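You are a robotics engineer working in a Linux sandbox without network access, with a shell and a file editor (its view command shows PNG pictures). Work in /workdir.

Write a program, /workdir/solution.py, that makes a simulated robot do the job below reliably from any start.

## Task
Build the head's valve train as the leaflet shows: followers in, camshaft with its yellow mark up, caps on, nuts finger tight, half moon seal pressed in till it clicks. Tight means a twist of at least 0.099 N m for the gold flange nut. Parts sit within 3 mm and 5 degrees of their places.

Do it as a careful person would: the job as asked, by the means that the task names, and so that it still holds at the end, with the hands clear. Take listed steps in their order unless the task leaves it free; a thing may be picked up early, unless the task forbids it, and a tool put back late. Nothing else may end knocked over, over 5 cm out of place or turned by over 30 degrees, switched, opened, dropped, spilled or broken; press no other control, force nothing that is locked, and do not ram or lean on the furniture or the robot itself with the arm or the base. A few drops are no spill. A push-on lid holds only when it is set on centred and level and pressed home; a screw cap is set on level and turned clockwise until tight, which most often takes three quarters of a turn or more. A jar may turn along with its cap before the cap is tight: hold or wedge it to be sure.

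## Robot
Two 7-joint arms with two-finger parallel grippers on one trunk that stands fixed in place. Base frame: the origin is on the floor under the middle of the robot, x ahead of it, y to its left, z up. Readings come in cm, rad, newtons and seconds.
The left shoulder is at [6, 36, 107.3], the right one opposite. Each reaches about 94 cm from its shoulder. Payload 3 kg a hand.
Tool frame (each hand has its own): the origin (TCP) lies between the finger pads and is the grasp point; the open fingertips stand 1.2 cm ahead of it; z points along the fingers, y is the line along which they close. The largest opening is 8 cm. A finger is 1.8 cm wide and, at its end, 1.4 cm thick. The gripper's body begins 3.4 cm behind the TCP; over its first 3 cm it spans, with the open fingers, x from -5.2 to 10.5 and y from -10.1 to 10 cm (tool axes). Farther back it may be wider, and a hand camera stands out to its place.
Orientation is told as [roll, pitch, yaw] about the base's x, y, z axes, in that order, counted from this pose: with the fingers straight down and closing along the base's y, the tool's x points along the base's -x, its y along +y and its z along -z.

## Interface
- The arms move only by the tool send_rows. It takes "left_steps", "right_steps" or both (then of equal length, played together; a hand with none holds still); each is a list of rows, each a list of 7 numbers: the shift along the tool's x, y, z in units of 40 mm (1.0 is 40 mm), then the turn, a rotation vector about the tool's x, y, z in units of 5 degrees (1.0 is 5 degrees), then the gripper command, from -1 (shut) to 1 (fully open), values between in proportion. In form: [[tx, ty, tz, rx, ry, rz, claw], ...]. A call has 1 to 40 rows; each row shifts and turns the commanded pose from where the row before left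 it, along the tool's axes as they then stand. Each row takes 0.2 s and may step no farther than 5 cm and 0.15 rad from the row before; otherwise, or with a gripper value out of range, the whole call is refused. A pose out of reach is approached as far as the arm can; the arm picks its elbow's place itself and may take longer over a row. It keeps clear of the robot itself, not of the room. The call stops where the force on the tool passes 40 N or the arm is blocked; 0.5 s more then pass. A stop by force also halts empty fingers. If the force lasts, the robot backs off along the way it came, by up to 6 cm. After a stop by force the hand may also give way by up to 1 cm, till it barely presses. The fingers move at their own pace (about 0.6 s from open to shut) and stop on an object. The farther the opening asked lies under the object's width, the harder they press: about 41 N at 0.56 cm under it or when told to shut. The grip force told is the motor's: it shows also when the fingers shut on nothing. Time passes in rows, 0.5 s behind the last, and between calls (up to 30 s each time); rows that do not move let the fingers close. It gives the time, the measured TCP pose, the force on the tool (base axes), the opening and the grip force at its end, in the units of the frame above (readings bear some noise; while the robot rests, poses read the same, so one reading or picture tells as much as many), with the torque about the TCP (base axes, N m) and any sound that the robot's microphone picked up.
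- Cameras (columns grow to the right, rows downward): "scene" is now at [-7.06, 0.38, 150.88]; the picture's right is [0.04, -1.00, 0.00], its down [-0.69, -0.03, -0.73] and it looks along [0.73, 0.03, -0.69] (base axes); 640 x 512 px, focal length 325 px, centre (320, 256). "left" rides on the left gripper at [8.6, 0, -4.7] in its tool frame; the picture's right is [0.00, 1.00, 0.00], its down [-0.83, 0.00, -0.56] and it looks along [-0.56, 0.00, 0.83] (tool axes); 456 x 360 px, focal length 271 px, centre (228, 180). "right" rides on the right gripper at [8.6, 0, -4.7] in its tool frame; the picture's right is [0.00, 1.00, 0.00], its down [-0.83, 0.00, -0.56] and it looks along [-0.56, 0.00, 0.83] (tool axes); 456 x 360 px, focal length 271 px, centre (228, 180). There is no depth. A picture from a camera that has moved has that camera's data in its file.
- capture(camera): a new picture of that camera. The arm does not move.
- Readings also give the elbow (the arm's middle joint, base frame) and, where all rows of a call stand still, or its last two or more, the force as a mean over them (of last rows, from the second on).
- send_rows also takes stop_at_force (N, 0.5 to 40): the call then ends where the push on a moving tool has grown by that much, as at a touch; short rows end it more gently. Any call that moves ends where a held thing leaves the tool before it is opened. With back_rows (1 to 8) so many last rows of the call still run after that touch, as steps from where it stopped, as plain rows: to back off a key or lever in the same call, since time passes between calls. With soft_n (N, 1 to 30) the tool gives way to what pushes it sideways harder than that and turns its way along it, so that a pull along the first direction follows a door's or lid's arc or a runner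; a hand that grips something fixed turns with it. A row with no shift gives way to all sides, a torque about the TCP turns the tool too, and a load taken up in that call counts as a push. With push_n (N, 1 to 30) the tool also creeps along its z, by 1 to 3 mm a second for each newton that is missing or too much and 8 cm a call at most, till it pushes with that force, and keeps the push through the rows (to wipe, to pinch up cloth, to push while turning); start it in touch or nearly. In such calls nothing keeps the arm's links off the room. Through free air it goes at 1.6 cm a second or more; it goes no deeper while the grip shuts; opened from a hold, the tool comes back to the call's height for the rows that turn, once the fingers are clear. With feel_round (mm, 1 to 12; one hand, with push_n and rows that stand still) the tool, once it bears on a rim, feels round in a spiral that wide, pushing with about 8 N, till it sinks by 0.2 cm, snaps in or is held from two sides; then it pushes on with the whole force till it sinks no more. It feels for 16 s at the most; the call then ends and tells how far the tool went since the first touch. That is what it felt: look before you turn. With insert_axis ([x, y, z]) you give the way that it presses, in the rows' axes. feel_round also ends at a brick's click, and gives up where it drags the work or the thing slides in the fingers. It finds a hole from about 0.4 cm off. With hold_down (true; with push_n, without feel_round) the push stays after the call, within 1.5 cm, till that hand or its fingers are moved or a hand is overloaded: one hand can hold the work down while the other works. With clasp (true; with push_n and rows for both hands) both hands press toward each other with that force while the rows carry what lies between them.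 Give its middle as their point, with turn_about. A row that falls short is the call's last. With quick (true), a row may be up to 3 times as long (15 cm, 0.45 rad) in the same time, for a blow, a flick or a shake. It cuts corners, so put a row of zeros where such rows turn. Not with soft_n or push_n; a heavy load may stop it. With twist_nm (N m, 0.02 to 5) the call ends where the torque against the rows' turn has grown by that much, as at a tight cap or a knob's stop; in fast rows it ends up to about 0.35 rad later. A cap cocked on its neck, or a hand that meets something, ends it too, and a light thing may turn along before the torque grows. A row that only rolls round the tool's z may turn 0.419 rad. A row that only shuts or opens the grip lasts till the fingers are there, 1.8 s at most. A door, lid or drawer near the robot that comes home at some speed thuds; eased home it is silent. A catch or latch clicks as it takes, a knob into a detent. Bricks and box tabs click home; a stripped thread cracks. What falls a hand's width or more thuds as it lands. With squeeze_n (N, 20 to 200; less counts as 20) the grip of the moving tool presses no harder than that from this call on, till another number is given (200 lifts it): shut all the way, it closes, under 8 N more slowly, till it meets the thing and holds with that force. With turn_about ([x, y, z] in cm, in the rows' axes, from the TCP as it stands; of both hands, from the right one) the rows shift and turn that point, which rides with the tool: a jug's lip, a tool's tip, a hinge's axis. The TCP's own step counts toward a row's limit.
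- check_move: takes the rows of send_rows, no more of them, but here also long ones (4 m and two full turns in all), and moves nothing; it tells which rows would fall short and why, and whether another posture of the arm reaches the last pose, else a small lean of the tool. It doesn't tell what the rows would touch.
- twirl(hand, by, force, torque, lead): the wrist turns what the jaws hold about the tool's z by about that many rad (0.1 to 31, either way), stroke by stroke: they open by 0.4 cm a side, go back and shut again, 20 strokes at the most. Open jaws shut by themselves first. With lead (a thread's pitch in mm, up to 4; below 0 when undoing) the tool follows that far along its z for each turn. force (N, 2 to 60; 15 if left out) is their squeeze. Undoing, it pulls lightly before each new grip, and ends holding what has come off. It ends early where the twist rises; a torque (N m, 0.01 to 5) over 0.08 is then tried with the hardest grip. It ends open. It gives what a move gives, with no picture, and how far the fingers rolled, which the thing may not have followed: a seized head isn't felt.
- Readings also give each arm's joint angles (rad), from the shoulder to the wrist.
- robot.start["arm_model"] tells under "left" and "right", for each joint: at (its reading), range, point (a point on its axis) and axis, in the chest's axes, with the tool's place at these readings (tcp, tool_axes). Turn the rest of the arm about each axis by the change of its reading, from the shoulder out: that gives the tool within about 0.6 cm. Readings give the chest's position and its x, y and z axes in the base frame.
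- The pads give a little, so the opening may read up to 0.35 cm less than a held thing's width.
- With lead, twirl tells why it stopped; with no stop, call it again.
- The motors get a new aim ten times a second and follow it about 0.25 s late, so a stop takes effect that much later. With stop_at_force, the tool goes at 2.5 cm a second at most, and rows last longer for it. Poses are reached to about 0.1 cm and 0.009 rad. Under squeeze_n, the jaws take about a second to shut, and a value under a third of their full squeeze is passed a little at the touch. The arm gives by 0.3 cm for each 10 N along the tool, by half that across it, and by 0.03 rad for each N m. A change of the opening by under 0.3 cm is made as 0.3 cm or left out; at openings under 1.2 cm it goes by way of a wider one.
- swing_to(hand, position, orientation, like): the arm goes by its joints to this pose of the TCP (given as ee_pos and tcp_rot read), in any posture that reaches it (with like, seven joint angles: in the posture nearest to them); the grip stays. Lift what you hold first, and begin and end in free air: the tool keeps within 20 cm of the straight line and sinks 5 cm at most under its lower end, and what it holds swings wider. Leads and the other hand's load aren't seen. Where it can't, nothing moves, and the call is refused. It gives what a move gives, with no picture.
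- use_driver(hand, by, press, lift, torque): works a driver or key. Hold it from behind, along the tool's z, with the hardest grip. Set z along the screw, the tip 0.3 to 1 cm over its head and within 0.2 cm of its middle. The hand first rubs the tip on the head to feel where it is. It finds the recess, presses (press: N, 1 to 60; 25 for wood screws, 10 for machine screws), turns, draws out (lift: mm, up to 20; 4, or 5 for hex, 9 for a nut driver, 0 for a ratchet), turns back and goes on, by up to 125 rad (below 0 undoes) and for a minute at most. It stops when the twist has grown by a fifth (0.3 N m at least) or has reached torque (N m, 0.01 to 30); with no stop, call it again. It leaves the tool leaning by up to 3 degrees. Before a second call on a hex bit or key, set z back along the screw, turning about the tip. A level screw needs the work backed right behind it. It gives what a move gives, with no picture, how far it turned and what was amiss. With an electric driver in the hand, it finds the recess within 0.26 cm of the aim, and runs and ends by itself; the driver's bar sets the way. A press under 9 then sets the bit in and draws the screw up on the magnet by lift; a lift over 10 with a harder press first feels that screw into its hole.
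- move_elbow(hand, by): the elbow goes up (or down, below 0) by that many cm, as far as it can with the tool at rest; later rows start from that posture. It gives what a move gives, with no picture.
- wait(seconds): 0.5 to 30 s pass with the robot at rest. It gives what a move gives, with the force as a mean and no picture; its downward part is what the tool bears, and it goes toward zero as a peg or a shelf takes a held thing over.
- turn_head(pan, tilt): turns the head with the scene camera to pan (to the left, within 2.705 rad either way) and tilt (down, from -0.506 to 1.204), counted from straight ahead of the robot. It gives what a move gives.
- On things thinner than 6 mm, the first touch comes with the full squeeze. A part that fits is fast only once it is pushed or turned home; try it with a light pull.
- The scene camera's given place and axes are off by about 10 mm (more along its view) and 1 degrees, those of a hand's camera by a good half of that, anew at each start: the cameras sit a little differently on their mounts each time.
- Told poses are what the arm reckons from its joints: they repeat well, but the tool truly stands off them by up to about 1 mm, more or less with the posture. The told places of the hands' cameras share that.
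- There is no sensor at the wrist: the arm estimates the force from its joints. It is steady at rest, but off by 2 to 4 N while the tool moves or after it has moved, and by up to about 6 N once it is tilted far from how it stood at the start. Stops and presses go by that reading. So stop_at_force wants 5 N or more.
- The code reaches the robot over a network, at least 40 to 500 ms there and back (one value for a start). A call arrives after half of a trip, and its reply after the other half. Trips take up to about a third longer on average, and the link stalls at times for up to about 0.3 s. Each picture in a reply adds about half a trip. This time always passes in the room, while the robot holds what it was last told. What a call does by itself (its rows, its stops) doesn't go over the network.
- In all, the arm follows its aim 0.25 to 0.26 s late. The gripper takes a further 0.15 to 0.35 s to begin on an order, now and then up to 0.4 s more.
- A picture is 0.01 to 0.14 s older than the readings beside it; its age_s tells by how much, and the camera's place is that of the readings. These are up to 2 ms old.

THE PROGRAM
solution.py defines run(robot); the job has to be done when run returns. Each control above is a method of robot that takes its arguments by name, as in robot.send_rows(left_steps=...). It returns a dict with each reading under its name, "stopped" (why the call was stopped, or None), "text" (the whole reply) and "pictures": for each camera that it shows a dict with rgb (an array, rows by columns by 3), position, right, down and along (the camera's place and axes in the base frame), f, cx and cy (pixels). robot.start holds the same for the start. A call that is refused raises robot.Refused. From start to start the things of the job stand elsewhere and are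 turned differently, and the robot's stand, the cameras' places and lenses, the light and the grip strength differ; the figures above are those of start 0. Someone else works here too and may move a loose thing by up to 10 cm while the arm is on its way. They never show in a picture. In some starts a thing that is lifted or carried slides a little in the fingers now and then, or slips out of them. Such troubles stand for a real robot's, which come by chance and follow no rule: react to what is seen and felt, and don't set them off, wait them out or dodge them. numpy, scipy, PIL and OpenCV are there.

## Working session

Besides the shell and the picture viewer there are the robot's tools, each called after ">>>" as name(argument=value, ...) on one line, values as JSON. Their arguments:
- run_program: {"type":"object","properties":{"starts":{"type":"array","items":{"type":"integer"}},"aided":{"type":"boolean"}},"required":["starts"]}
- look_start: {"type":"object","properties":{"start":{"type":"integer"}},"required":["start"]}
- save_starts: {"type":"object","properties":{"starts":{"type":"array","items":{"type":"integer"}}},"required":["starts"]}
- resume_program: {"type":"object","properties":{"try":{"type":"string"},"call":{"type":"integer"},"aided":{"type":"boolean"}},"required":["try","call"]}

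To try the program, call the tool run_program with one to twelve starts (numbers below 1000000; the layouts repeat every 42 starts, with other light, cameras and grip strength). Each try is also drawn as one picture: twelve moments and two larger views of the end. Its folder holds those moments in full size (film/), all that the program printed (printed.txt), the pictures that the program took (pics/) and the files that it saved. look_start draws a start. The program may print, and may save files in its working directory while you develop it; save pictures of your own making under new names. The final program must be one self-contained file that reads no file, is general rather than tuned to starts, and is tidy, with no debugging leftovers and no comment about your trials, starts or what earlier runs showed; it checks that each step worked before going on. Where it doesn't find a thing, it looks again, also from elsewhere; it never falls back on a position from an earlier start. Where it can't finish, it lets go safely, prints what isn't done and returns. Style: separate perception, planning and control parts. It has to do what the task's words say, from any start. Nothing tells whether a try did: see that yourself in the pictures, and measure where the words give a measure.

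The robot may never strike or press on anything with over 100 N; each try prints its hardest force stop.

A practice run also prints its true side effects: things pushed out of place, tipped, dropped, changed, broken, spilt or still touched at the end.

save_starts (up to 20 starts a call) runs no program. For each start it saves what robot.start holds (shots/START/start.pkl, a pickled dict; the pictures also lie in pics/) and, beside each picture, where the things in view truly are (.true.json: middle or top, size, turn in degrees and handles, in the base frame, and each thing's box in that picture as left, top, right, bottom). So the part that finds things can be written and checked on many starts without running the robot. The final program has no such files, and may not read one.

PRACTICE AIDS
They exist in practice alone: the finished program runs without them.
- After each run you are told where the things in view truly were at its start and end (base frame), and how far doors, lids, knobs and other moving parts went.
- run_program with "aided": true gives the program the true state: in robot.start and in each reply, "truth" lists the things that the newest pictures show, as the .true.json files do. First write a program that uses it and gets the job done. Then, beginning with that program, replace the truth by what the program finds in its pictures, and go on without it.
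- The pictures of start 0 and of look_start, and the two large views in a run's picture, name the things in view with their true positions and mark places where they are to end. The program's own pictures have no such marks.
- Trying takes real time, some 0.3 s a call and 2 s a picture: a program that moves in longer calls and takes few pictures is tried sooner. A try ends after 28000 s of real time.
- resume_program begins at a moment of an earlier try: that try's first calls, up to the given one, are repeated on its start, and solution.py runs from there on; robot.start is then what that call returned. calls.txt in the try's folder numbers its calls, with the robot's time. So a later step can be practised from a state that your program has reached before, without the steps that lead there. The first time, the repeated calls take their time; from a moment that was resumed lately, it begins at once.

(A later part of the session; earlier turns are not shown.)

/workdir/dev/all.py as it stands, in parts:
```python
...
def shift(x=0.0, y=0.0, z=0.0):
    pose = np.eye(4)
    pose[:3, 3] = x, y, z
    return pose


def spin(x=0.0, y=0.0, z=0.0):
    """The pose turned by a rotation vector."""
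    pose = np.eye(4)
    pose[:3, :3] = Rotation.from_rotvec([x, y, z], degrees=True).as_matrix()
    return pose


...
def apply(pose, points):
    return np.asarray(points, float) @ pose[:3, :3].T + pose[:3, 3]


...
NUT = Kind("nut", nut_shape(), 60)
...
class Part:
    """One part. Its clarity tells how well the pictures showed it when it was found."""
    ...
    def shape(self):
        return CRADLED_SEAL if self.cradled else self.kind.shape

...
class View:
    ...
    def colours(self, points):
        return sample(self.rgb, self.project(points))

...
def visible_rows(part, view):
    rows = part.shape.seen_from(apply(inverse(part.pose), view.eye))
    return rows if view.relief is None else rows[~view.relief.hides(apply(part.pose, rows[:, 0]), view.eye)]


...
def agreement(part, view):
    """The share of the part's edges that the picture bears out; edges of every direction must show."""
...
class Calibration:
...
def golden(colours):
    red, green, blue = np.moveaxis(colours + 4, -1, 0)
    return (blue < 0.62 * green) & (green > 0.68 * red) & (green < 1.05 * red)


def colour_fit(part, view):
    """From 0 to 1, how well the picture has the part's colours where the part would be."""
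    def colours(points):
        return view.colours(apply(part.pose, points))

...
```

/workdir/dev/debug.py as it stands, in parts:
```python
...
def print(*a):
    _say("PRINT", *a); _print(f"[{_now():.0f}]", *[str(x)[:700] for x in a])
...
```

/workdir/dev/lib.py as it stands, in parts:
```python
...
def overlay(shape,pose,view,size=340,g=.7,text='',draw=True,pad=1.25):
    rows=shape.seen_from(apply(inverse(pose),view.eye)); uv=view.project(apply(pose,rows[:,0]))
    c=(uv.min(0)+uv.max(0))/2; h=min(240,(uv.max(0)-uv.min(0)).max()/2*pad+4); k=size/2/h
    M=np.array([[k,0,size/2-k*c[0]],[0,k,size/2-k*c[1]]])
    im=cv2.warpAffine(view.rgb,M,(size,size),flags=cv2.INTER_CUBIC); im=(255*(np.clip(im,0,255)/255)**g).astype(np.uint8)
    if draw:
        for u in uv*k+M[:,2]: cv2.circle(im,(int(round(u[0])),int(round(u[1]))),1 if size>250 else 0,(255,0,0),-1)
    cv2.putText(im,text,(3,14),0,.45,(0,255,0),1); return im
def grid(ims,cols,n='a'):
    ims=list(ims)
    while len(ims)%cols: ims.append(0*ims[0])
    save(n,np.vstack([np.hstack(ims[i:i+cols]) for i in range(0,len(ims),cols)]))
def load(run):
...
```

```bash
cd /workdir; cat > /tmp/t1.py <<'E'
exec(open('/workdir/dev/lib.py').read())
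L=load('028_start1'); V=L['V']
ims=[]
for i,(x,y,yaw) in {72:(-14.48,-22.66,72),90:(-13.98,-31.57,65),105:(-14.55,-22.63,65),119:(-18.59,-31.89,61),86:(-14.29,-27.11,66)}.items():
    p=Part(NUT,shift(x,y,-11.17)@spin(z=yaw)); v=V[i]
    inner=v.colours(apply(p.pose,p.shape.centre+0.7*(visible_rows(p,v)[:,0]-p.shape.centre)))
    print(i,agreement(p,v),colour_fit(p,v),golden(inner).mean(),np.percentile(inner,[10,50,90],axis=0).round())
    ims.append(overlay(p.shape,p.pose,v,size=300,g=1,text=str(i),draw=False,pad=2))
grid(ims,5)
E
python /tmp/t1.py; sed -n 913,1268p runs/028_start1/log.txt | cut -c1-230 | grep -v "survey\|likeness\|look .*42\.\|look .*41\." | head -150
```

```text
72 0.35290831166489367 False 0.5257142857142857 [[ 18.   9.   0.]
 [ 27.  17.   2.]
 [173. 138.  70.]]
90 0.45765128034777447 False 0.48044692737430167 [[ 24.  11.   0.]
 [ 34.  22.   4.]
 [203. 168.  87.]]
105 0.4988161169050935 False 0.5568181818181818 [[ 19.  10.   0.]
 [ 30.  19.   3.]
 [172. 132.  64.]]
119 0.4867531132199627 False 0.4222222222222222 [[ 21.  10.   0.]
 [ 27.  17.   3.]
 [192. 153.  91.]]
86 0.5034595769903264 True 0.6277777777777778 [[ 21.  11.   0.]
 [ 32.  21.   4.]
 [184. 147.  74.]]
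[ 1906.1]  SNAP 13 call 680
[ 1906.1]  > fit nut (2.40 9.60 2.00 | 0.0 0.0 0.0)
[ 1906.1]    < plan [nut(-18.97 -27.33 -10.52 | 60.6 0.0 0.0), Leg[left take(-18.97 -27.33 -8.79 | -59.4 -19.0 0.0) leave(2.40 9.60 4.43 | -60.0 -19.0 0.0) last=True w=1.3 cost=1.78]] cpu 0.1
[ 1906.1]    > measure nut(-18.97 -27.33 -10.52 | 60.6 0.0 0.0) left (-18.97 -27.33 -8.79 | 120.6 19.0 180.0)
[ 1917.7]      look 167 left (-18.99 -27.34 -5.40 | -59.5 -18.9 -0.1) true nut head [-18.88 -27.18 -10.74] tool [1.81 0.19 5.03] yaw -87.0 tilt 0
[ 1917.7]    < plan [nut(-19.01 -27.23 -11.06 | 55.3 0.0 0.0), Leg[left take(-19.01 -27.23 -9.31 | -64.7 -23.0 0.0) leave(2.40 9.60 4.46 | -60.0 -23.0 0.0) last=True w=1.3 cost=2.27]] cpu 0.0
[ 1917.7]    > grasp 
[ 1924.1]      #687 left 5 {'stop_at_force': 9} (-19.01 -27.22 -9.35 | -64.6 -22.9 0.1) gap 2.54 F [-0.6, 3.8, -0.7] |  
[ 1926.1]      #688 left 3 {'squeeze_n': 60} (-18.98 -27.21 -9.31 | -65.1 -23.0 0.1) gap 1.22 F [-0.3, 3.7, -0.5] |  
[ 1926.1]    < grasp (0.68 0.00 1.62 | 180.0 -23.0 180.0) cpu 0.0
[ 1926.1]    look 168 left (-18.98 -27.21 -9.31 | -65.1 -23.0 0.1) true nut head [-18.88 -27.28 -10.64] tool [0.42 0.06 1.27] yaw -96.0 tilt 1
[ 1926.1]    < seen [(0.72 -0.01 1.64 | -180.0 -26.1 -180.0), 0.302] cpu 0.0
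[ 1928.8]    > insert hold(0.68 0.00 1.62 | 180.0 -23.0 180.0) (2.40 9.60 2.70 | -60.0 0.0 0.0)
[ 1934.9]      look 169 left (2.41 9.64 5.76 | -59.7 -23.1 -0.2) true nut head [2.45 9.6  4.36] tool [0.5  0.02 1.31] yaw -90.0 tilt 1
[ 1934.9]      < seen [(0.71 -0.04 1.63 | -180.0 -25.1 -180.0), 0.303] cpu 0.0
[ 1934.9]      < seen [(0.70 -0.04 1.62 | -180.0 -24.8 -180.0), 0.297] cpu 0.0
[ 1939.2]      #694 left 8 {'stop_at_force': 6} (2.41 9.71 4.73 | -59.7 -23.1 -0.3) gap 1.19 F [-1.2, 3.4, 0.5] | row 6 (left hand): TOUCH; the commanded pose now lies on the row's line, as far along as the tool got 
[ 1944.0]      #695 left 3 {'push_n': 6, 'feel_round': 3} (2.41 9.71 4.72 | -59.8 -22.8 0.1) gap 1.19 F [-0.8, 3.2, -0.5] | row 3 (left hand): it sank and bears again, or is held from two sides; the commanded pose is now the measu
[ 1946.6]      look 170 left (2.41 9.56 5.81 | -59.9 -22.8 0.1) true nut head [2.45 9.6  4.36] tool [0.58 0.05 1.33] yaw -90.0 tilt 1
[ 1946.6]      < seen [(0.71 -0.03 1.65 | -180.0 -24.6 -180.0), 0.376] cpu 0.0
[ 1946.6]      < seen [(0.71 -0.02 1.65 | -180.0 -24.9 -180.0), 0.378] cpu 0.0
[ 1951.4]      #699 left 8 {'stop_at_force': 6} (2.42 9.67 4.73 | -60.3 -23.2 -0.2) gap 1.19 F [-1.6, 3.3, -0.2] | row 8 (left hand): TOUCH; the commanded pose now lies on the row's line, as far along as the tool got 
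[ 1955.1]      #700 left 3 {'push_n': 6, 'feel_round': 4} (2.41 9.67 4.73 | -60.3 -23.5 0.1) gap 1.19 F [-0.9, 3.1, -0.3] | row 3 (left hand): it sank and bears again, or is held from two sides; the commanded pose is now the measu
[ 1957.7]      look 171 left (2.40 9.61 5.89 | -60.3 -22.9 0.1) true nut head [2.45 9.6  4.46] tool [0.53 0.04 1.33] yaw -90.0 tilt 0
[ 1957.7]      < seen [(0.74 -0.02 1.69 | -180.0 -25.9 -180.0), 0.324] cpu 0.0
[ 1957.7]      < seen [(0.73 -0.02 1.67 | -180.0 -25.6 -180.0), 0.343] cpu 0.0
[ 1962.1]      #704 left 8 {'stop_at_force': 6} (2.41 9.68 4.78 | -59.7 -23.0 -0.0) gap 1.19 F [-1.1, 2.1, 0.0] | row 5 (left hand): TOUCH; the commanded pose now lies on the row's line, as far along as the tool got 
[ 1966.9]      #705 left 3 {'push_n': 6, 'feel_round': 5} (2.41 9.68 4.77 | -60.0 -22.8 -0.2) gap 1.19 F [-1.8, 2.3, 0.4] | row 3 (left hand): it sank and bears again, or is held from two sides; the commanded pose is now the measu
[ 1966.9]    > set_down hold(0.68 0.00 1.62 | 180.0 -23.0 180.0) (-19.01 -27.23 -11.06 | 55.3 0.0 0.0)
[ 1966.9]      #706 left 30 {} (2.41 9.68 4.77 | -60.0 -22.8 -0.2) gap 1.19 F [-1.8, 2.3, 0.4] | row 3 (left hand): it sank and bears again, or is held from two sides; the commanded pose is now the measured one 
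[ 1966.9]    PRINT a move was refused: row 18 steps farther than a row can; nothing moved
[ 1966.9]    < plan [nut(-19.01 -27.23 -11.06 | 55.3 0.0 0.0), Leg[left take(-19.01 -27.23 -9.31 | -64.7 -23.0 0.0) leave(2.40 9.60 4.46 | 0.0 -23.0 0.0) last=True w=1.3 cost=2.39]] cpu 0.1
[ 1966.9]    > measure nut(-19.01 -27.23 -11.06 | 55.3 0.0 0.0) left (-19.01 -27.23 -9.31 | 115.3 23.0 180.0)
[ 1980.0]      look 173 left (-18.99 -27.22 -5.80 | -64.8 -23.2 0.2) true nut head [-18.58 -31.69 -10.74] tool [-1.92 -1.55  6.19] yaw -87.0 tilt 0
[ 1980.0]    PRINT the nut is not where it was
[ 1980.0]    > search nut [-18.99 -27.22]
[ 2034.7]    < plan [nut(-18.52 -31.82 -10.36 | 37.6 0.0 0.0), Leg[right take(-18.52 -31.82 -8.56 | 37.6 32.0 -0.0) leave(2.40 9.60 4.49 | 180.0 32.0 0.0) last=True w=1.3 cost=3.29]] cpu 0.1
[ 2034.7]    > measure nut(-18.52 -31.82 -10.36 | 37.6 0.0 0.0) right (-18.52 -31.82 -8.56 | -142.4 -32.0 -180.0)
[ 2045.6]      look 187 right (-18.51 -31.80 -5.05 | 37.8 32.0 -0.1) true nut head [-18.54 -31.82 -10.76] tool [-3.    0.01  4.86] yaw -87.0 tilt 0
[ 2045.6]    < plan [nut(-18.51 -31.83 -11.19 | 67.9 0.0 0.0), Leg[right take(-18.51 -31.83 -9.40 | 67.9 32.0 -0.0) leave(2.40 9.60 4.49 | 180.0 32.0 0.0) last=True w=1.3 cost=3.64]] cpu 0.1
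[ 2045.6]    > grasp 
[ 2052.6]      #742 right 5 {'stop_at_force': 9} (-18.48 -31.88 -9.31 | 67.6 31.9 -0.2) gap 2.57 F [2.1, -1.5, -2.7] |  
[ 2054.4]      #743 right 3 {'squeeze_n': 60} (-18.48 -31.89 -9.31 | 67.6 31.9 -0.2) gap 1.22 F [2.1, -1.5, -2.8] |  
[ 2054.4]    < grasp (-1.03 0.00 1.58 | 180.0 32.0 180.0) cpu 0.0
[ 2054.4]    look 188 right (-18.48 -31.89 -9.31 | 67.6 31.9 -0.2) true nut head [-18.44 -31.92 -10.66] tool [-0.7  -0.04  1.15] yaw -83.0 tilt 0
[ 2054.4]    < seen [(-1.05 0.02 1.60 | 180.0 32.6 180.0), 0.402] cpu 0.0
[ 2057.0]    > insert hold(-1.03 0.00 1.58 | 180.0 32.0 180.0) (2.40 9.60 2.70 | 180.0 0.0 0.0)
[ 2063.8]      look 189 right (2.44 9.64 5.90 | -179.8 31.8 -0.1) true nut head [2.41 9.61 4.54] tool [-0.74  0.03  1.14] yaw 30.0 tilt 0
[ 2063.8]      < seen [(-1.04 0.02 1.59 | 180.0 32.5 180.0), 0.353] cpu 0.0
[ 2063.8]      < seen [(-1.05 0.02 1.60 | 180.0 32.8 180.0), 0.349] cpu 0.0
[ 2067.9]      #749 right 8 {'stop_at_force': 6} (2.44 9.63 5.78 | -179.8 31.8 -0.1) gap 1.22 F [2.4, 0.1, -0.8] | row 4 (right hand): TOUCH; the commanded pose now lies on the row's line, as far along as the tool got 
[ 2085.5]      #750 right 3 {'push_n': 6, 'feel_round': 3} (2.46 9.28 5.75 | 178.9 32.3 -0.1) gap 1.22 F [5.4, -0.9, 5.1] |  
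[ 2088.1]      look 190 right (2.36 9.63 5.75 | -178.9 31.9 0.4) true nut head [2.41 9.71 4.34] tool [-0.7  -0.09  1.22] yaw 31.0 tilt 1
[ 2088.1]      < seen [(-1.04 0.02 1.59 | 180.0 32.5 180.0), 0.337] cpu 0.1
[ 2088.1]      < seen [(-1.05 0.02 1.60 | 180.0 32.6 180.0), 0.341] cpu 0.0
[ 2092.3]      #754 right 8 {'stop_at_force': 6} (2.38 9.63 5.75 | -179.8 32.1 -0.4) gap 1.22 F [3.1, -1.5, 0.3] | row 4 (right hand): TOUCH; the commanded pose now lies on the row's line, as far along as the tool got 
[ 2109.8]      #755 right 3 {'push_n': 6, 'feel_round': 4} (2.36 9.58 5.74 | -179.7 32.0 -0.1) gap 1.22 F [3.5, 1.6, 4.2] |  
[ 2112.4]      look 191 right (2.39 9.51 5.75 | -179.7 32.1 -0.2) true nut head [2.41 9.51 4.34] tool [-0.73  0.    1.21] yaw 30.0 tilt 0
[ 2112.4]      < seen [(-1.04 0.02 1.59 | 180.0 32.4 180.0), 0.366] cpu 0.1
[ 2112.4]      < seen [(-1.05 0.02 1.60 | 180.0 32.7 180.0), 0.368] cpu 0.0
[ 2116.4]      #759 right 8 {'stop_at_force': 6} (2.46 9.63 5.75 | 179.9 32.0 0.0) gap 1.22 F [2.4, -3.5, -2.5] | row 4 (right hand): TOUCH; the commanded pose now lies on the row's line, as far along as the tool got 
[ 2133.9]      #760 right 3 {'push_n': 6, 'feel_round': 5} (2.66 10.03 5.74 | -180.0 31.9 0.2) gap 1.22 F [-0.7, 0.3, 3.8] |  
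[ 2133.9]    > set_down hold(-1.03 0.00 1.58 | 180.0 32.0 180.0) (-18.51 -31.83 -11.19 | 67.9 0.0 0.0)
[ 2140.8]      look 192 right (-18.59 -31.96 -7.39 | 67.9 32.1 0.2) true nut head [-18.64 -32.02  -8.76] tool [-0.66  0.02  1.2 ] yaw -82.0 tilt 0
[ 2140.8]      < seen [(-1.02 0.03 1.56 | -180.0 32.4 -180.0), 0.308] cpu 0.1
[ 2140.8]      < seen [(-1.03 0.02 1.57 | -180.0 32.2 -180.0), 0.319] cpu 0.0
[ 2146.5]      #764 right 15 {'stop_at_force': 6} (-18.58 -31.92 -9.32 | 67.9 32.1 0.2) gap 1.22 F [2.4, -2.3, -2.1] | row 11 (right hand): TOUCH; the commanded pose now lies on the row's line, as far along as the tool got 
[ 2150.1]    PRINT the nut does not go in
[ 2150.1]    < plan [nut(-14.10 -31.56 -10.52 | 41.5 0.0 0.0), Leg[right take(-14.10 -31.56 -9.02 | 41.5 0.0 0.0) leave(-16.59 -0.87 -9.58 | 30.0 -0.0 0.0) last=False w=1.3 cost=0.47]] cpu 1.6
[ 2150.1]    > measure nut(-14.10 -31.56 -10.52 | 41.5 0.0 0.0) right (-14.10 -31.56 -9.02 | -138.5 0.0 -180.0)
[ 2159.1]    PRINT the nut is not where it was
[ 2159.1]    > search nut [-14.06 -31.66]
[ 2207.9]    > search nut
[ 2248.6]    < plan [nut(-18.55 -31.96 -10.71 | 58.3 0.0 0.0), Leg[right take(-18.55 -31.96 -9.21 | 58.3 -0.0 0.0) leave(-16.59 -0.87 -9.58 | 30.0 -0.0 0.0) last=False w=1.3 cost=0.47]] cpu 2.3
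[ 2248.6]    > measure nut(-18.55 -31.96 -10.71 | 58.3 0.0 0.0) right (-18.55 -31.96 -9.21 | -121.7 0.0 180.0)
[ 2262.5]      look 219 right (-18.53 -31.99 -5.79 | 58.1 -0.0 0.2) true nut head [-18.54 -31.92 -10.76] tool [-0.05  0.03  4.97] yaw -82.0 tilt 0
[ 2262.5]    PRINT the nut is not where it was
[ 2262.5]    > search nut [-18.53 -31.99]
[ 2310.3]    > search nut
[ 2350.5]    < plan [nut(-14.02 -31.60 -10.80 | 61.5 0.0 0.0), Leg[right take(-14.02 -31.60 -9.30 | 61.5 -0.0 0.0) leave(-16.59 -0.87 -9.58 | 30.0 -0.0 0.0) last=False w=1.3 cost=0.48]] cpu 2.1
[ 2350.5]    > measure nut(-14.02 -31.60 -10.80 | 61.5 0.0 0.0) right (-14.02 -31.60 -9.30 | -118.5 0.0 -180.0)
[ 2363.9]      look 244 right (-14.03 -31.60 -5.80 | 61.5 0.1 -0.0) true nut head [-13.94 -31.61 -10.76] tool [-0.04 -0.08  4.96] yaw -87.0 tilt 0
[ 2363.9]    < plan [nut(-13.98 -31.55 -11.21 | 67.4 0.0 0.0), Leg[right take(-13.98 -31.55 -9.71 | 67.4 -0.0 0.0) leave(-16.59 -0.87 -9.58 | 30.0 -0.0 0.0) last=False w=1.3 cost=0.49]] cpu 1.3
[ 2363.9]    > grasp 
[ 2371.6]      #873 right 5 {'stop_at_force': 9} (-13.94 -31.55 -9.71 | 67.5 0.1 0.0) gap 2.61 F [0.5, -1.8, 0.1] |  
[ 2373.5]      #874 right 3 {'squeeze_n': 60} (-13.94 -31.55 -9.70 | 67.5 0.1 0.0) gap 1.25 F [0.5, -1.8, 0.1] |  
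[ 2373.5]    < grasp (0.02 0.00 1.52 | 180.0 0.0 180.0) cpu 0.0
[ 2373.5]    look 245 right (-13.94 -31.55 -9.70 | 67.5 0.1 0.0) true nut head [-13.94 -31.61 -10.76] tool [ 0.05 -0.02  1.06] yaw -82.0 tilt 0
[ 2373.5]    < seen [(-0.00 0.01 1.49 | -180.0 2.0 -180.0), 0.459] cpu 0.0
[ 2376.4]    > set_down hold(0.02 0.00 1.52 | 180.0 0.0 180.0) (-16.59 -0.87 -11.08 | 30.0 0.0 0.0)
[ 2380.8]      look 246 right (-16.51 -0.83 -7.33 | 30.1 -0.2 0.1) true nut head [-16.58  -0.81  -8.36] tool [0.05 0.05 1.03] yaw -120.0 tilt 0
[ 2380.8]      < seen [(-0.00 -0.00 1.49 | 180.0 2.0 180.0), 0.484] cpu 0.0
[ 2380.8]      < seen [(0.00 0.00 1.49 | -180.0 1.7 -180.0), 0.486] cpu 0.0
[ 2386.4]      #880 right 15 {'stop_at_force': 6} (-16.52 -0.84 -9.73 | 29.6 -0.2 0.1) gap 1.22 F [2.8, -0.2, -2.0] | row 12 (right hand): TOUCH; the commanded pose now lies on the row's line, as far along as the tool got 
[ 2390.1]    < plan [nut(-16.53 -0.85 -11.24 | 29.6 -0.2 0.1), Leg[left take(-16.54 -0.85 -9.63 | -30.4 -8.0 0.2) leave(2.40 9.60 4.31 | 0.0 -8.0 0.0) last=True w=1.3 cost=0.36]] cpu 0.1
[ 2390.1]    > measure nut(-16.53 -0.85 -11.24 | 29.6 -0.2 0.1) left (-16.54 -0.85 -9.63 | 149.6 8.0 179.8)
[ 2406.2]      look 248 left (-16.55 -0.83 -6.12 | -30.4 -8.1 0.3) true nut head [-16.56  -0.79 -10.74] tool [0.68 0.01 4.57] yaw -120.0 tilt 0
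[ 2406.2]    < plan [nut(-16.68 -0.88 -11.15 | 31.2 -0.2 0.1), Leg[left take(-16.68 -0.88 -9.54 | -28.8 -8.0 0.2) leave(2.40 9.60 4.31 | 0.0 -8.0 0.0) last=True w=1.3 cost=0.36]] cpu 0.1
[ 2406.2]    > grasp 
[ 2412.7]      #890 left 5 {'stop_at_force': 9} (-16.70 -0.86 -9.49 | -28.9 -8.1 0.3) gap 2.57 F [-0.4, 2.9, -1.2] |  
[ 2414.7]      #891 left 3 {'squeeze_n': 60} (-16.71 -0.88 -9.48 | -28.6 -7.8 0.1) gap 1.22 F [-0.5, 2.9, -1.8] |  
[ 2414.7]    < grasp (0.20 0.00 1.67 | 180.0 -8.0 180.0) cpu 0.0
[ 2414.7]    look 249 left (-16.71 -0.88 -9.48 | -28.6 -7.8 0.1) true nut head [-16.56  -0.79 -10.64] tool [0.07 0.15 1.16] yaw -120.0 tilt 0
[ 2414.7]    < seen [(0.20 -0.02 1.57 | -180.0 -8.9 -180.0), 0.379] cpu 0.0
[ 2417.4]    > insert hold(0.20 0.00 1.67 | 180.0 -8.0 180.0) (2.40 9.60 2.70 | 0.0 0.0 0.0)
[ 2422.3]      look 250 left (2.45 9.66 5.83 | -0.0 -8.2 -0.2) true nut head [2.55 9.7  4.66] tool [0.07 0.04 1.17] yaw -91.0 tilt 0
[ 2422.3]      < seen [(0.21 -0.02 1.56 | -180.0 -10.1 -180.0), 0.390] cpu 0.0
[ 2422.3]      < seen [(0.21 -0.02 1.56 | -180.0 -10.7 -180.0), 0.394] cpu 0.0
[ 2426.3]      #897 left 8 {'stop_at_force': 6} (2.38 9.66 5.54 | -0.0 -8.2 -0.2) gap 1.22 F [0.5, 1.9, -0.5] | row 3 (left hand): TOUCH; the commanded pose now lies on the row's line, as far along as the tool got 
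[ 2443.9]      #898 left 3 {'push_n': 6, 'feel_round': 3} (2.33 9.32 5.53 | -0.7 -8.1 0.1) gap 1.22 F [1.9, 1.9, 3.9] |  
[ 2446.4]      look 251 left (2.29 9.59 5.51 | 0.5 -8.1 0.1) true nut head [2.35 9.7  4.36] tool [0.1  0.11 1.15] yaw -91.0 tilt 0
[ 2446.4]      < seen [(0.22 -0.02 1.55 | -180.0 -11.8 -180.0), 0.394] cpu 0.0
[ 2446.4]      < seen [(0.22 -0.03 1.55 | -180.0 -11.4 -180.0), 0.388] cpu 0.0
[ 2450.5]      #902 left 8 {'stop_at_force': 6} (2.32 9.58 5.51 | 0.5 -8.0 0.1) gap 1.22 F [-2.4, 3.8, -1.2] | row 4 (left hand): TOUCH; the commanded pose now lies on the row's line, as far along as the tool got 
[ 2468.1]      #903 left 3 {'push_n': 6, 'feel_round': 4} (2.47 9.67 5.50 | 0.4 -7.7 -0.3) gap 1.22 F [-3.6, 3.1, 4.9] |  
[ 2470.6]      look 252 left (2.29 9.50 5.50 | 0.2 -8.2 0.1) true nut head [2.45 9.6  4.36] tool [0.   0.1  1.15] yaw -90.0 tilt 0
[ 2470.6]      < seen [(0.22 -0.03 1.54 | -180.0 -11.6 -180.0), 0.378] cpu 0.0
[ 2470.6]      < seen [(0.22 -0.04 1.55 | -180.0 -11.3 -180.0), 0.376] cpu 0.0
[ 2474.5]      #907 left 8 {'stop_at_force': 6} (2.32 9.54 5.50 | -0.2 -7.8 0.1) gap 1.22 F [-0.6, 1.6, 0.2] | row 3 (left hand): TOUCH; the commanded pose now lies on the row's line, as far along as the tool got 
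[ 2491.8]      #908 left 3 {'push_n': 6, 'feel_round': 5} (2.55 9.99 5.49 | -0.2 -8.0 -0.0) gap 1.22 F [-2.7, 3.7, 7.1] |  
[ 2491.8]    > set_down hold(0.20 0.00 1.67 | 180.0 -8.0 180.0) (-16.68 -0.88 -11.15 | 31.2 -0.2 0.1)
[ 2496.9]      OFF AIM (-16.71 -0.90 -7.28 | 31.2 -8.2 0.1) (-16.75 -0.84 -7.79 | 31.4 -8.1 0.2) [0.38, 0.859, 0.25, 1.649, -0.532, 0.654, 1.517] [-0.9, 2.7, -0.8]
[ 2498.6]      look 253 left (-16.66 -0.91 -7.32 | 31.4 -8.1 0.2) true nut head [-16.46  -0.79  -8.34] tool [-0.09 -0.    1.04] yaw -59.0 tilt 0
[ 2498.6]      < seen [(0.25 -0.02 1.58 | -180.0 -14.5 -180.0), 0.448] cpu 0.0
[ 2498.6]      < seen [(0.26 -0.03 1.57 | 180.0 -15.1 180.0), 0.410] cpu 0.0
[ 2504.4]      #913 left 15 {'stop_at_force': 6} (-16.81 -0.93 -9.52 | 31.1 -13.8 0.1) gap 1.22 F [0.6, 3.9, -1.0] | row 12 (left hand): TOUCH; the commanded pose now lies on the row's line, as far along as the tool got 
[ 2507.8]    PRINT the nut does not go in
[ 2507.8]    < plan [nut(-16.69 -0.85 -11.20 | 31.1 -0.2 0.1), Leg[left take(-16.69 -0.86 -9.62 | -28.9 -5.0 0.3) leave(2.40 9.60 4.27 | -60.0 -5.0 0.0) last=True w=1.3 cost=0.68]] cpu 0.1
[ 2507.8]    > measure nut(-16.69 -0.85 -11.20 | 31.1 -0.2 0.1) left (-16.69 -0.86 -9.62 | 151.1 5.0 179.7)
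[ 2521.9]      look 255 left (-16.71 -0.88 -6.12 | -29.0 -5.0 0.4) true nut head [-16.56  -0.69 -10.74] tool [0.36 0.21 4.61] yaw -59.0 tilt 0
[ 2521.9]    < plan [nut(-16.66 -0.83 -11.07 | 29.7 -0.2 0.1), Leg[left take(-16.66 -0.84 -9.50 | -30.3 -5.0 0.3) leave(2.40 9.60 4.27 | -60.0 -5.0 0.0) last=True w=1.3 cost=0.68]] cpu 0.1
[ 2521.9]    > grasp 
[ 2528.2]      #922 left 5 {'stop_at_force': 9} (-16.64 -0.88 -9.49 | -30.6 -5.1 0.4) gap 2.61 F [-1.7, 1.9, -0.8] |  
[ 2530.3]      #923 left 3 {'squeeze_n': 60} (-16.64 -0.87 -9.48 | -30.1 -5.1 0.4) gap 1.22 F [-1.5, 2.5, -1.0] |  
[ 2530.3]    < grasp (0.17 0.00 1.59 | 180.0 -5.0 180.0) cpu 0.0
[ 2530.3]    look 256 left (-16.64 -0.87 -9.48 | -30.1 -5.1 0.4) true nut head [-16.56  -0.79 -10.64] tool [0.07 0.1  1.16] yaw -60.0 tilt 1
[ 2530.3]    < seen [(0.15 -0.03 1.56 | 180.0 -3.0 180.0), 0.350] cpu 0.0
[ 2532.9]    > insert hold(0.17 0.00 1.59 | 180.0 -5.0 180.0) (2.40 9.60 2.70 | -60.0 0.0 0.0)
[ 2537.9]      look 257 left (2.45 9.54 5.61 | -60.0 -5.1 -0.1) true nut head [2.45 9.6  4.46] tool [0.15 0.03 1.14] yaw -90.0 tilt 0
[ 2537.9]      < seen [(0.17 -0.03 1.55 | 180.0 -4.6 180.0), 0.384] cpu 0.0
[ 2537.9]      < seen [(0.17 -0.03 1.56 | 180.0 -4.9 180.0), 0.388] cpu 0.0
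[ 2541.7]      #929 left 8 {'stop_at_force': 6} (2.46 9.54 5.51 | -60.0 -5.1 -0.1) gap 1.22 F [0.0, 2.9, -0.1] | row 3 (left hand): TOUCH; the commanded pose now lies on the row's line, as far along as the tool got 
[ 2559.2]      #930 left 3 {'push_n': 6, 'feel_round': 3} (2.18 9.59 5.53 | -61.2 -5.2 -0.2) gap 1.22 F [-0.3, 2.3, 5.2] |  
[ 2561.8]      look 258 left (2.36 9.63 5.51 | -59.1 -4.8 0.1) true nut head [2.35 9.7  4.36] tool [0.16 0.03 1.14] yaw -89.0 tilt 0
[ 2561.8]      < seen [(0.16 -0.03 1.55 | 180.0 -4.1 180.0), 0.385] cpu 0.0
[ 2561.8]      < seen [(0.17 -0.04 1.56 | 180.0 -5.1 180.0), 0.388] cpu 0.0
[ 2565.8]      #934 left 8 {'stop_at_force': 6} (2.48 9.61 5.51 | -59.6 -4.8 0.1) gap 1.22 F [-0.8, 2.2, 0.0] | row 4 (left hand): TOUCH; the commanded pose now lies on the row's line, as far along as the tool got 
[ 2583.5]      #935 left 3 {'push_n': 6, 'feel_round': 4} (2.33 9.41 5.49 | -59.2 -5.0 0.2) gap 1.22 F [0.4, 3.2, 3.9] |  
[ 2586.1]      look 259 left (2.38 9.50 5.48 | -60.3 -4.9 0.2) true nut head [2.35 9.5  4.36] tool [ 0.11 -0.03  1.11] yaw -90.0 tilt 0
[ 2586.1]      < seen [(0.17 -0.04 1.57 | 180.0 -4.3 180.0), 0.379] cpu 0.0
```

View /workdir/view/a.png

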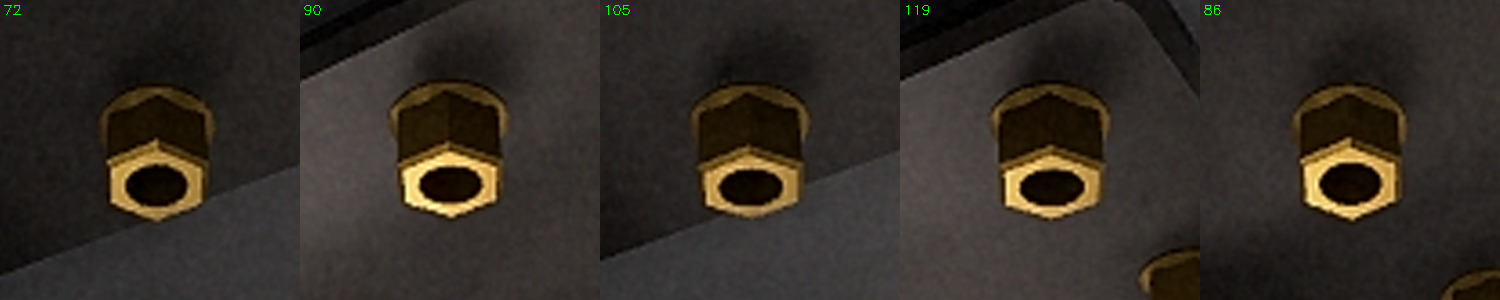

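```bash
cd /workdir; cat dev/slides.py; python dev/slides.py 028 | cut -c1-200 | head -70; grep -h "left the\|thud" runs/02[2-8]*/log.txt | wc -l; grep "left the tool" runs/02[0-8]*/log.txt | cut -c1-220
```

```text
import re,glob,sys,numpy as np
np.set_printoptions(precision=2,suppress=True)
tot={}
for f in sorted(sum([glob.glob(f'/workdir/runs/{r}*/log.txt') for r in sys.argv[1:]],[])):
    L=open(f).read().split('\n'); out=[]; n=0
    def tru(l):
        m=re.search(r'true (\w+) head \[(.*?)\] tool \[(.*?)\] yaw (\S+) tilt (\S+)',l)
        return m and (m[1],np.array(m[3].split(),float),float(m[5]))
    for i,l in enumerate(L):
        if '< grasp' in l and 'look' in L[i+1]:
            a=tru(L[i+1]); t0=float(l[1:8]); kind=a[0] if a else '?'; n+=1; tot.setdefault(kind,[0,0,0])[0]+=1
            for k in range(i+2,min(i+9,len(L))):
                if 'held thing left' in L[k]: out.append(f"OUT {kind} t+{float(L[k][1:8])-t0:.1f} z{a[1][2] if a else 0:.2f} x{a[1][0] if a else 0:.2f}"); tot[kind][1]+=1; break
                if ' look ' in L[k]:
                    b=tru(L[k])
                    if a and b and a[0]==b[0] and (np.linalg.norm(a[1]-b[1])>0.22): out.append(f"slide {kind} {b[1]-a[1]} tilt{b[2]:.0f}"); tot[kind][2]+=1
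                    break
    print(f.split('/')[-2],n,'; '.join(out))
print(tot)
028_start1 22 
028_start14 22 
028_start16 7 slide follower [-0.22  0.2   0.  ] tilt0; slide camshaft [0.16 0.02 0.69] tilt9
028_start20 14 OUT follower t+3.5 z1.83 x-0.27; OUT follower t+3.9 z1.81 x-0.52; OUT follower t+10.9 z1.85 x0.25; OUT follower t+8.8 z1.50 x-0.62; OUT follower t+4.8 z1.76 x0.18
028_start21 19 slide follower [ 0.18 -0.12 -0.05] tilt0
028_start26 9 slide follower [0.17 0.01 0.35] tilt1
028_start3 9 OUT follower t+4.7 z1.90 x0.49
028_start5 22 slide nut [-0.14 -0.1   0.2 ] tilt1
028_start6 14 OUT follower t+5.0 z1.93 x0.52; slide camshaft [-0.02 -0.05 -0.35] tilt16
028_start7 20 
{'follower': [88, 7, 3], 'camshaft': [14, 0, 2], 'cap': [18, 0, 0], 'nut': [32, 0, 1], '?': [1, 0, 0], 'seal': [5, 0, 0]}
26
runs/025_start5/log.txt:[  201.7]      #94 right 31 {} (-15.26 20.79 4.68 | -149.8 7.8 0.4) gap 0.0 F [0.8, -0.5, -1.0] | row 7 (right hand): the held thing left the tool; the commanded pose is now the measured one 
runs/025_start5/log.txt:[  347.5]    #166 left 5 {} (-3.51 22.32 -6.57 | -52.9 -8.0 -0.0) gap 0.0 F [3.1, 1.0, -0.7] | row 5 (left hand): the held thing left the tool; the commanded pose is now the measured one 
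runs/026_start5/log.txt:[  132.2]      #59 right 27 {} (-15.19 20.67 6.87 | 24.1 -11.0 0.1) gap 0.0 F [-0.1, 0.0, 0.0] | row 8 (right hand): the held thing left the tool; the commanded pose is now the measured one ['hear
runs/027_start3/log.txt:[  787.5]      #340 right 20 {} (-3.71 -1.88 6.37 | 60.0 -15.0 0.0) gap 0.0 F [1.3, 2.9, 1.8] | row 3 (right hand): the held thing left the tool; the commanded pose is now the measured one 
runs/027_start3/log.txt:[ 1404.9]      #546 left 29 {} (-9.62 -11.22 5.76 | -2.1 -14.8 0.1) gap 0.0 F [0.8, 0.2, 0.6] | row 10 (left hand): the held thing left the tool; the commanded pose is now the measured one ['heard
runs/028_start20/log.txt:[  215.3]      #83 right 24 {} (-7.65 20.82 1.88 | 77.1 7.8 -0.1) gap 0.03 F [-0.3, 0.5, -2.3] | row 5 (right hand): the held thing left the tool; the commanded pose is now the measured one 
runs/028_start20/log.txt:[  303.1]      #118 left 30 {} (-1.37 26.71 4.52 | -122.9 14.6 0.0) gap 0.0 F [-0.4, -1.5, -0.7] | row 6 (left hand): the held thing left the tool; the commanded pose is now the measured one 
runs/028_start20/log.txt:[  433.2]      #171 left 41 {} (-7.39 26.96 -5.67 | 49.6 -10.9 0.1) gap 0.0 F [-0.6, -0.9, -0.6] | row 40 (left hand): the held thing left the tool; the commanded pose is now the measured one 
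runs/028_start20/log.txt:[  532.5]      #207 left 29 {} (-7.47 26.88 -5.93 | -69.9 24.0 8.8) gap 0.0 F [-0.9, -1.8, 0.1] | row 29 (left hand): the held thing left the tool; the commanded pose is now the measured one 
runs/028_start20/log.txt:[  566.8]      #221 right 23 {} (-6.94 25.68 7.52 | 77.7 -5.1 0.1) gap 0.0 F [-0.4, -1.9, -1.7] | row 10 (right hand): the held thing left the tool; the commanded pose is now the measured one ['h
runs/028_start3/log.txt:[  142.9]      #59 right 26 {} (-11.27 13.98 7.74 | 32.2 -15.2 0.1) gap 0.0 F [1.0, 3.2, 2.9] | row 11 (right hand): the held thing left the tool; the commanded pose is now the measured one ['hear
runs/028_start6/log.txt:[  562.9]      #219 left 19 {} (1.21 14.87 6.28 | -82.2 -18.9 0.2) gap 1.33 F [1.7, 1.3, 0.6] | row 11 (left hand): the held thing left the tool; the commanded pose is now the measured one ['heard
```

```bash
cd /workdir; cat dev/show.py; python dev/show.py 028_start26 14 21; sed -n 60,130p runs/028_start26/log.txt | cut -c1-200 | grep -v likeness | head -50
```

```text
exec(open('/workdir/dev/lib.py').read())
ims=[]; L=None
for a in sys.argv[1:]:
    if '_' in a: L=load(a)
    else:
        v=L['V'][int(a)]; im=(255*(v.rgb/255)**.7).astype(np.uint8); cv2.putText(im,a,(3,14),0,.5,(0,255,0),1); ims.append(im)
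grid(ims,min(3,len(ims)))
[  113.0]  > search nut
[  113.0]    > survey nut -14 -26
[  118.0]      look 16 left (-23.17 -20.65 5.24 | 149.8 42.2 -0.1) 
[  118.0]  SNAP 0 call 47
[  118.0]  > fit follower (0.00 -12.30 -4.35 | 0.0 0.0 0.0)
[  118.0]    < plan [follower(-13.21 21.05 -10.77 | 7.1 0.0 0.0), Leg[right take(-13.21 21.05 -7.67 | 17.1 -15.0 -0.0) leave(0.00 -12.30 -0.11 | 90.0 -15.0 0.0) last=True w=3.0 cost=0.98]] cpu 0.5
[  118.0]    > measure follower(-13.21 21.05 -10.77 | 7.1 0.0 0.0) right (-13.21 21.05 -7.67 | -162.9 15.0 -180.0)
[  130.6]      look 17 right (-20.62 21.01 -4.43 | 179.9 41.6 0.0) true follower head [-13.25  21.09  -9.79] tool [ 1.95 -0.08  8.9 ] yaw -91.0 tilt 0
[  137.8]      look 18 right (-13.21 21.06 -4.26 | 17.2 -15.1 -0.1) true follower head [-13.25  21.09  -9.79] tool [1.47 0.05 5.33] yaw -91.0 tilt 0
[  137.8]    < plan [follower(-13.35 21.09 -11.00 | 7.1 0.0 0.0), Leg[right take(-13.35 21.09 -7.88 | 17.1 -19.0 -0.0) leave(0.00 -12.30 -0.07 | 90.0 -19.0 0.0) last=True w=3.0 cost=0.94]] cpu 0.1
[  137.8]    > grasp 
[  143.9]      #55 right 5 {'stop_at_force': 9} (-13.32 21.12 -7.91 | 17.0 -19.1 0.2) gap 4.19 F [-1.3, 0.3, 1.1] |  
[  145.7]      #56 right 3 {'squeeze_n': 60} (-13.32 21.12 -7.90 | 17.0 -19.1 0.2) gap 2.88 F [-1.5, 0.0, 1.1] |  
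[  145.7]    < grasp (1.05 0.00 2.93 | 180.0 -19.0 180.0) cpu 0.0
[  145.7]    look 19 right (-13.32 21.12 -7.90 | 17.0 -19.1 0.2) true follower head [-13.25  21.09  -9.79] tool [ 0.56 -0.06  1.8 ] yaw -91.0 tilt 0
[  145.7]    < seen [(1.02 -0.02 2.89 | -180.0 -18.6 -180.0), 0.266] cpu 0.0
[  147.7]    > insert hold(1.05 0.00 2.93 | 180.0 -19.0 180.0) (0.00 -12.30 -3.20 | 90.0 0.0 0.0)
[  153.6]      look 20 right (0.09 -12.22 1.48 | 89.9 -18.8 0.2) true follower head [  0.13 -12.22  -0.79] tool [ 0.73 -0.05  2.15] yaw -16.0 tilt 1
[  153.6]      < seen [(1.20 -0.02 3.26 | -180.0 -20.5 -180.0), 0.380] cpu 0.0
[  153.6]      < seen [(1.20 -0.01 3.27 | -180.0 -20.4 -180.0), 0.372] cpu 0.0
[  157.5]      #62 right 13 {'stop_at_force': 6} (0.03 -12.33 0.73 | 90.3 -21.0 0.0) gap 2.85 F [-0.9, -2.3, 1.4] | row 7 (right hand): TOUCH; the commanded pose now lies on the row's line, as far alo
[  161.4]      #63 right 3 {'push_n': 6, 'feel_round': 3} (0.01 -12.33 -0.85 | 90.3 -21.1 -0.1) gap 2.85 F [-0.4, -0.5, 2.1] | row 3 (right hand): it sank and bears again, or is held from two sides; t
[  164.4]    > feel_seat follower(0.00 -12.30 -4.35 | 90.0 0.0 0.0)
[  167.6]      #66 right 3 {'squeeze_n': 20} (0.02 -12.35 3.62 | 90.3 -21.1 -0.1) gap 0.0 F [0.1, 0.3, 1.6] |  
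[  170.5]      > press (-0.00 -12.30 -0.60 | -90.0 0.0 180.0) [1.850, -0.700] 7
[  177.4]        #69 right 27 {'stop_at_force': 7} (0.02 -12.36 -0.59 | 90.0 -0.1 -0.1) gap 0.0 F [-1.2, 0.9, 1.4] | row 25 (right hand): TOUCH; the commanded pose now lies on the row's line, as far a
[  178.7]      < press [0.013, time: 177.4 left_ee_] cpu 0.0
[  178.7]  SNAP 1 call 70
[  178.7]  > fit follower (0.00 -6.90 -4.35 | 0.0 0.0 0.0)
[  178.7]    < plan [follower(-13.08 27.24 -10.83 | 7.1 0.0 0.0), Leg[left take(-13.08 27.24 -7.93 | -52.9 -0.0 0.0) leave(-13.35 21.09 -8.10 | -60.0 -0.0 0.0) last=False w=3.0 cost=20.00]] cpu 1.5
[  178.7]    > measure follower(-13.08 27.24 -10.83 | 7.1 0.0 0.0) left (-13.08 27.24 -7.93 | 127.1 0.0 180.0)
[  188.6]      look 21 left (-16.80 20.80 -4.41 | -120.1 41.9 -0.1) true follower head [-13.11  27.33  -9.8 ] tool [ 1.99 -0.06  9.03] yaw -91.0 tilt 0
[  193.7]      look 22 left (-13.09 27.24 -4.43 | -52.8 -0.0 0.2) true follower head [-13.11  27.33  -9.8 ] tool [0.08 0.02 5.37] yaw -91.0 tilt 0
[  193.7]    < plan [follower(-13.09 27.37 -11.00 | 7.1 0.0 0.0), Leg[left take(-13.09 27.37 -8.10 | -42.9 -0.0 0.0) leave(-13.35 21.09 -8.10 | -60.0 -0.0 0.0) last=False w=3.0 cost=20.02]] cpu 0.6
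[  193.7]    > grasp 
[  199.6]      #78 left 5 {'stop_at_force': 9} (-13.12 27.37 -8.12 | -43.0 -0.5 -0.1) gap 4.37 F [0.4, 0.0, 0.1] |  
[  201.8]      #79 left 3 {'squeeze_n': 60} (-13.12 27.38 -8.12 | -43.0 -0.5 -0.1) gap 2.88 F [0.4, 0.2, -0.2] |  
[  201.8]    < grasp (-0.03 0.00 2.87 | 180.0 0.0 180.0) cpu 0.0
[  201.8]    look 23 left (-13.12 27.38 -8.12 | -43.0 -0.5 -0.1) true follower head [-13.11  27.33  -9.8 ] tool [-0.03 -0.03  1.68] yaw -91.0 tilt 0
[  201.8]    < seen [(-0.05 0.00 2.87 | 180.0 1.1 180.0), 0.510] cpu 0.1
[  203.9]    > set_down hold(-0.03 0.00 2.87 | 180.0 0.0 180.0) (-13.35 21.09 -11.00 | -60.0 0.0 0.0)
[  206.0]      look 24 left (-13.33 21.10 -5.99 | -59.9 0.1 0.0) true follower head [-13.33  21.04  -7.7 ] tool [-0.06 -0.03  1.71] yaw -108.0 tilt 1
[  206.0]      < seen [(-0.05 0.01 2.87 | -180.0 1.0 -180.0), 0.561] cpu 0.0
[  206.0]      < seen [(-0.05 0.00 2.86 | 180.0 1.1 180.0), 0.569] cpu 0.0
[  210.9]      #85 left 15 {'stop_at_force': 6} (-13.37 21.11 -8.10 | -59.8 0.1 -0.0) gap 2.88 F [-0.3, 1.2, 0.6] | row 12 (left hand): TOUCH; the commanded pose now lies on the row's line, as far alo
[  214.3]    < plan [follower(-13.36 21.09 -10.98 | -59.8 0.1 -0.0), Leg[left take(-13.35 21.08 -8.08 | -59.8 0.1 -0.0) leave(-13.09 27.37 -8.10 | -50.0 -0.0 0.0) last=False w=3.0 cost=20.01]] cpu 1.5
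[  214.3]    > measure follower(-13.36 21.09 -10.98 | -59.8 0.1 -0.0) left (-13.35 21.08 -8.08 | 120.2 -0.1 180.0)
```

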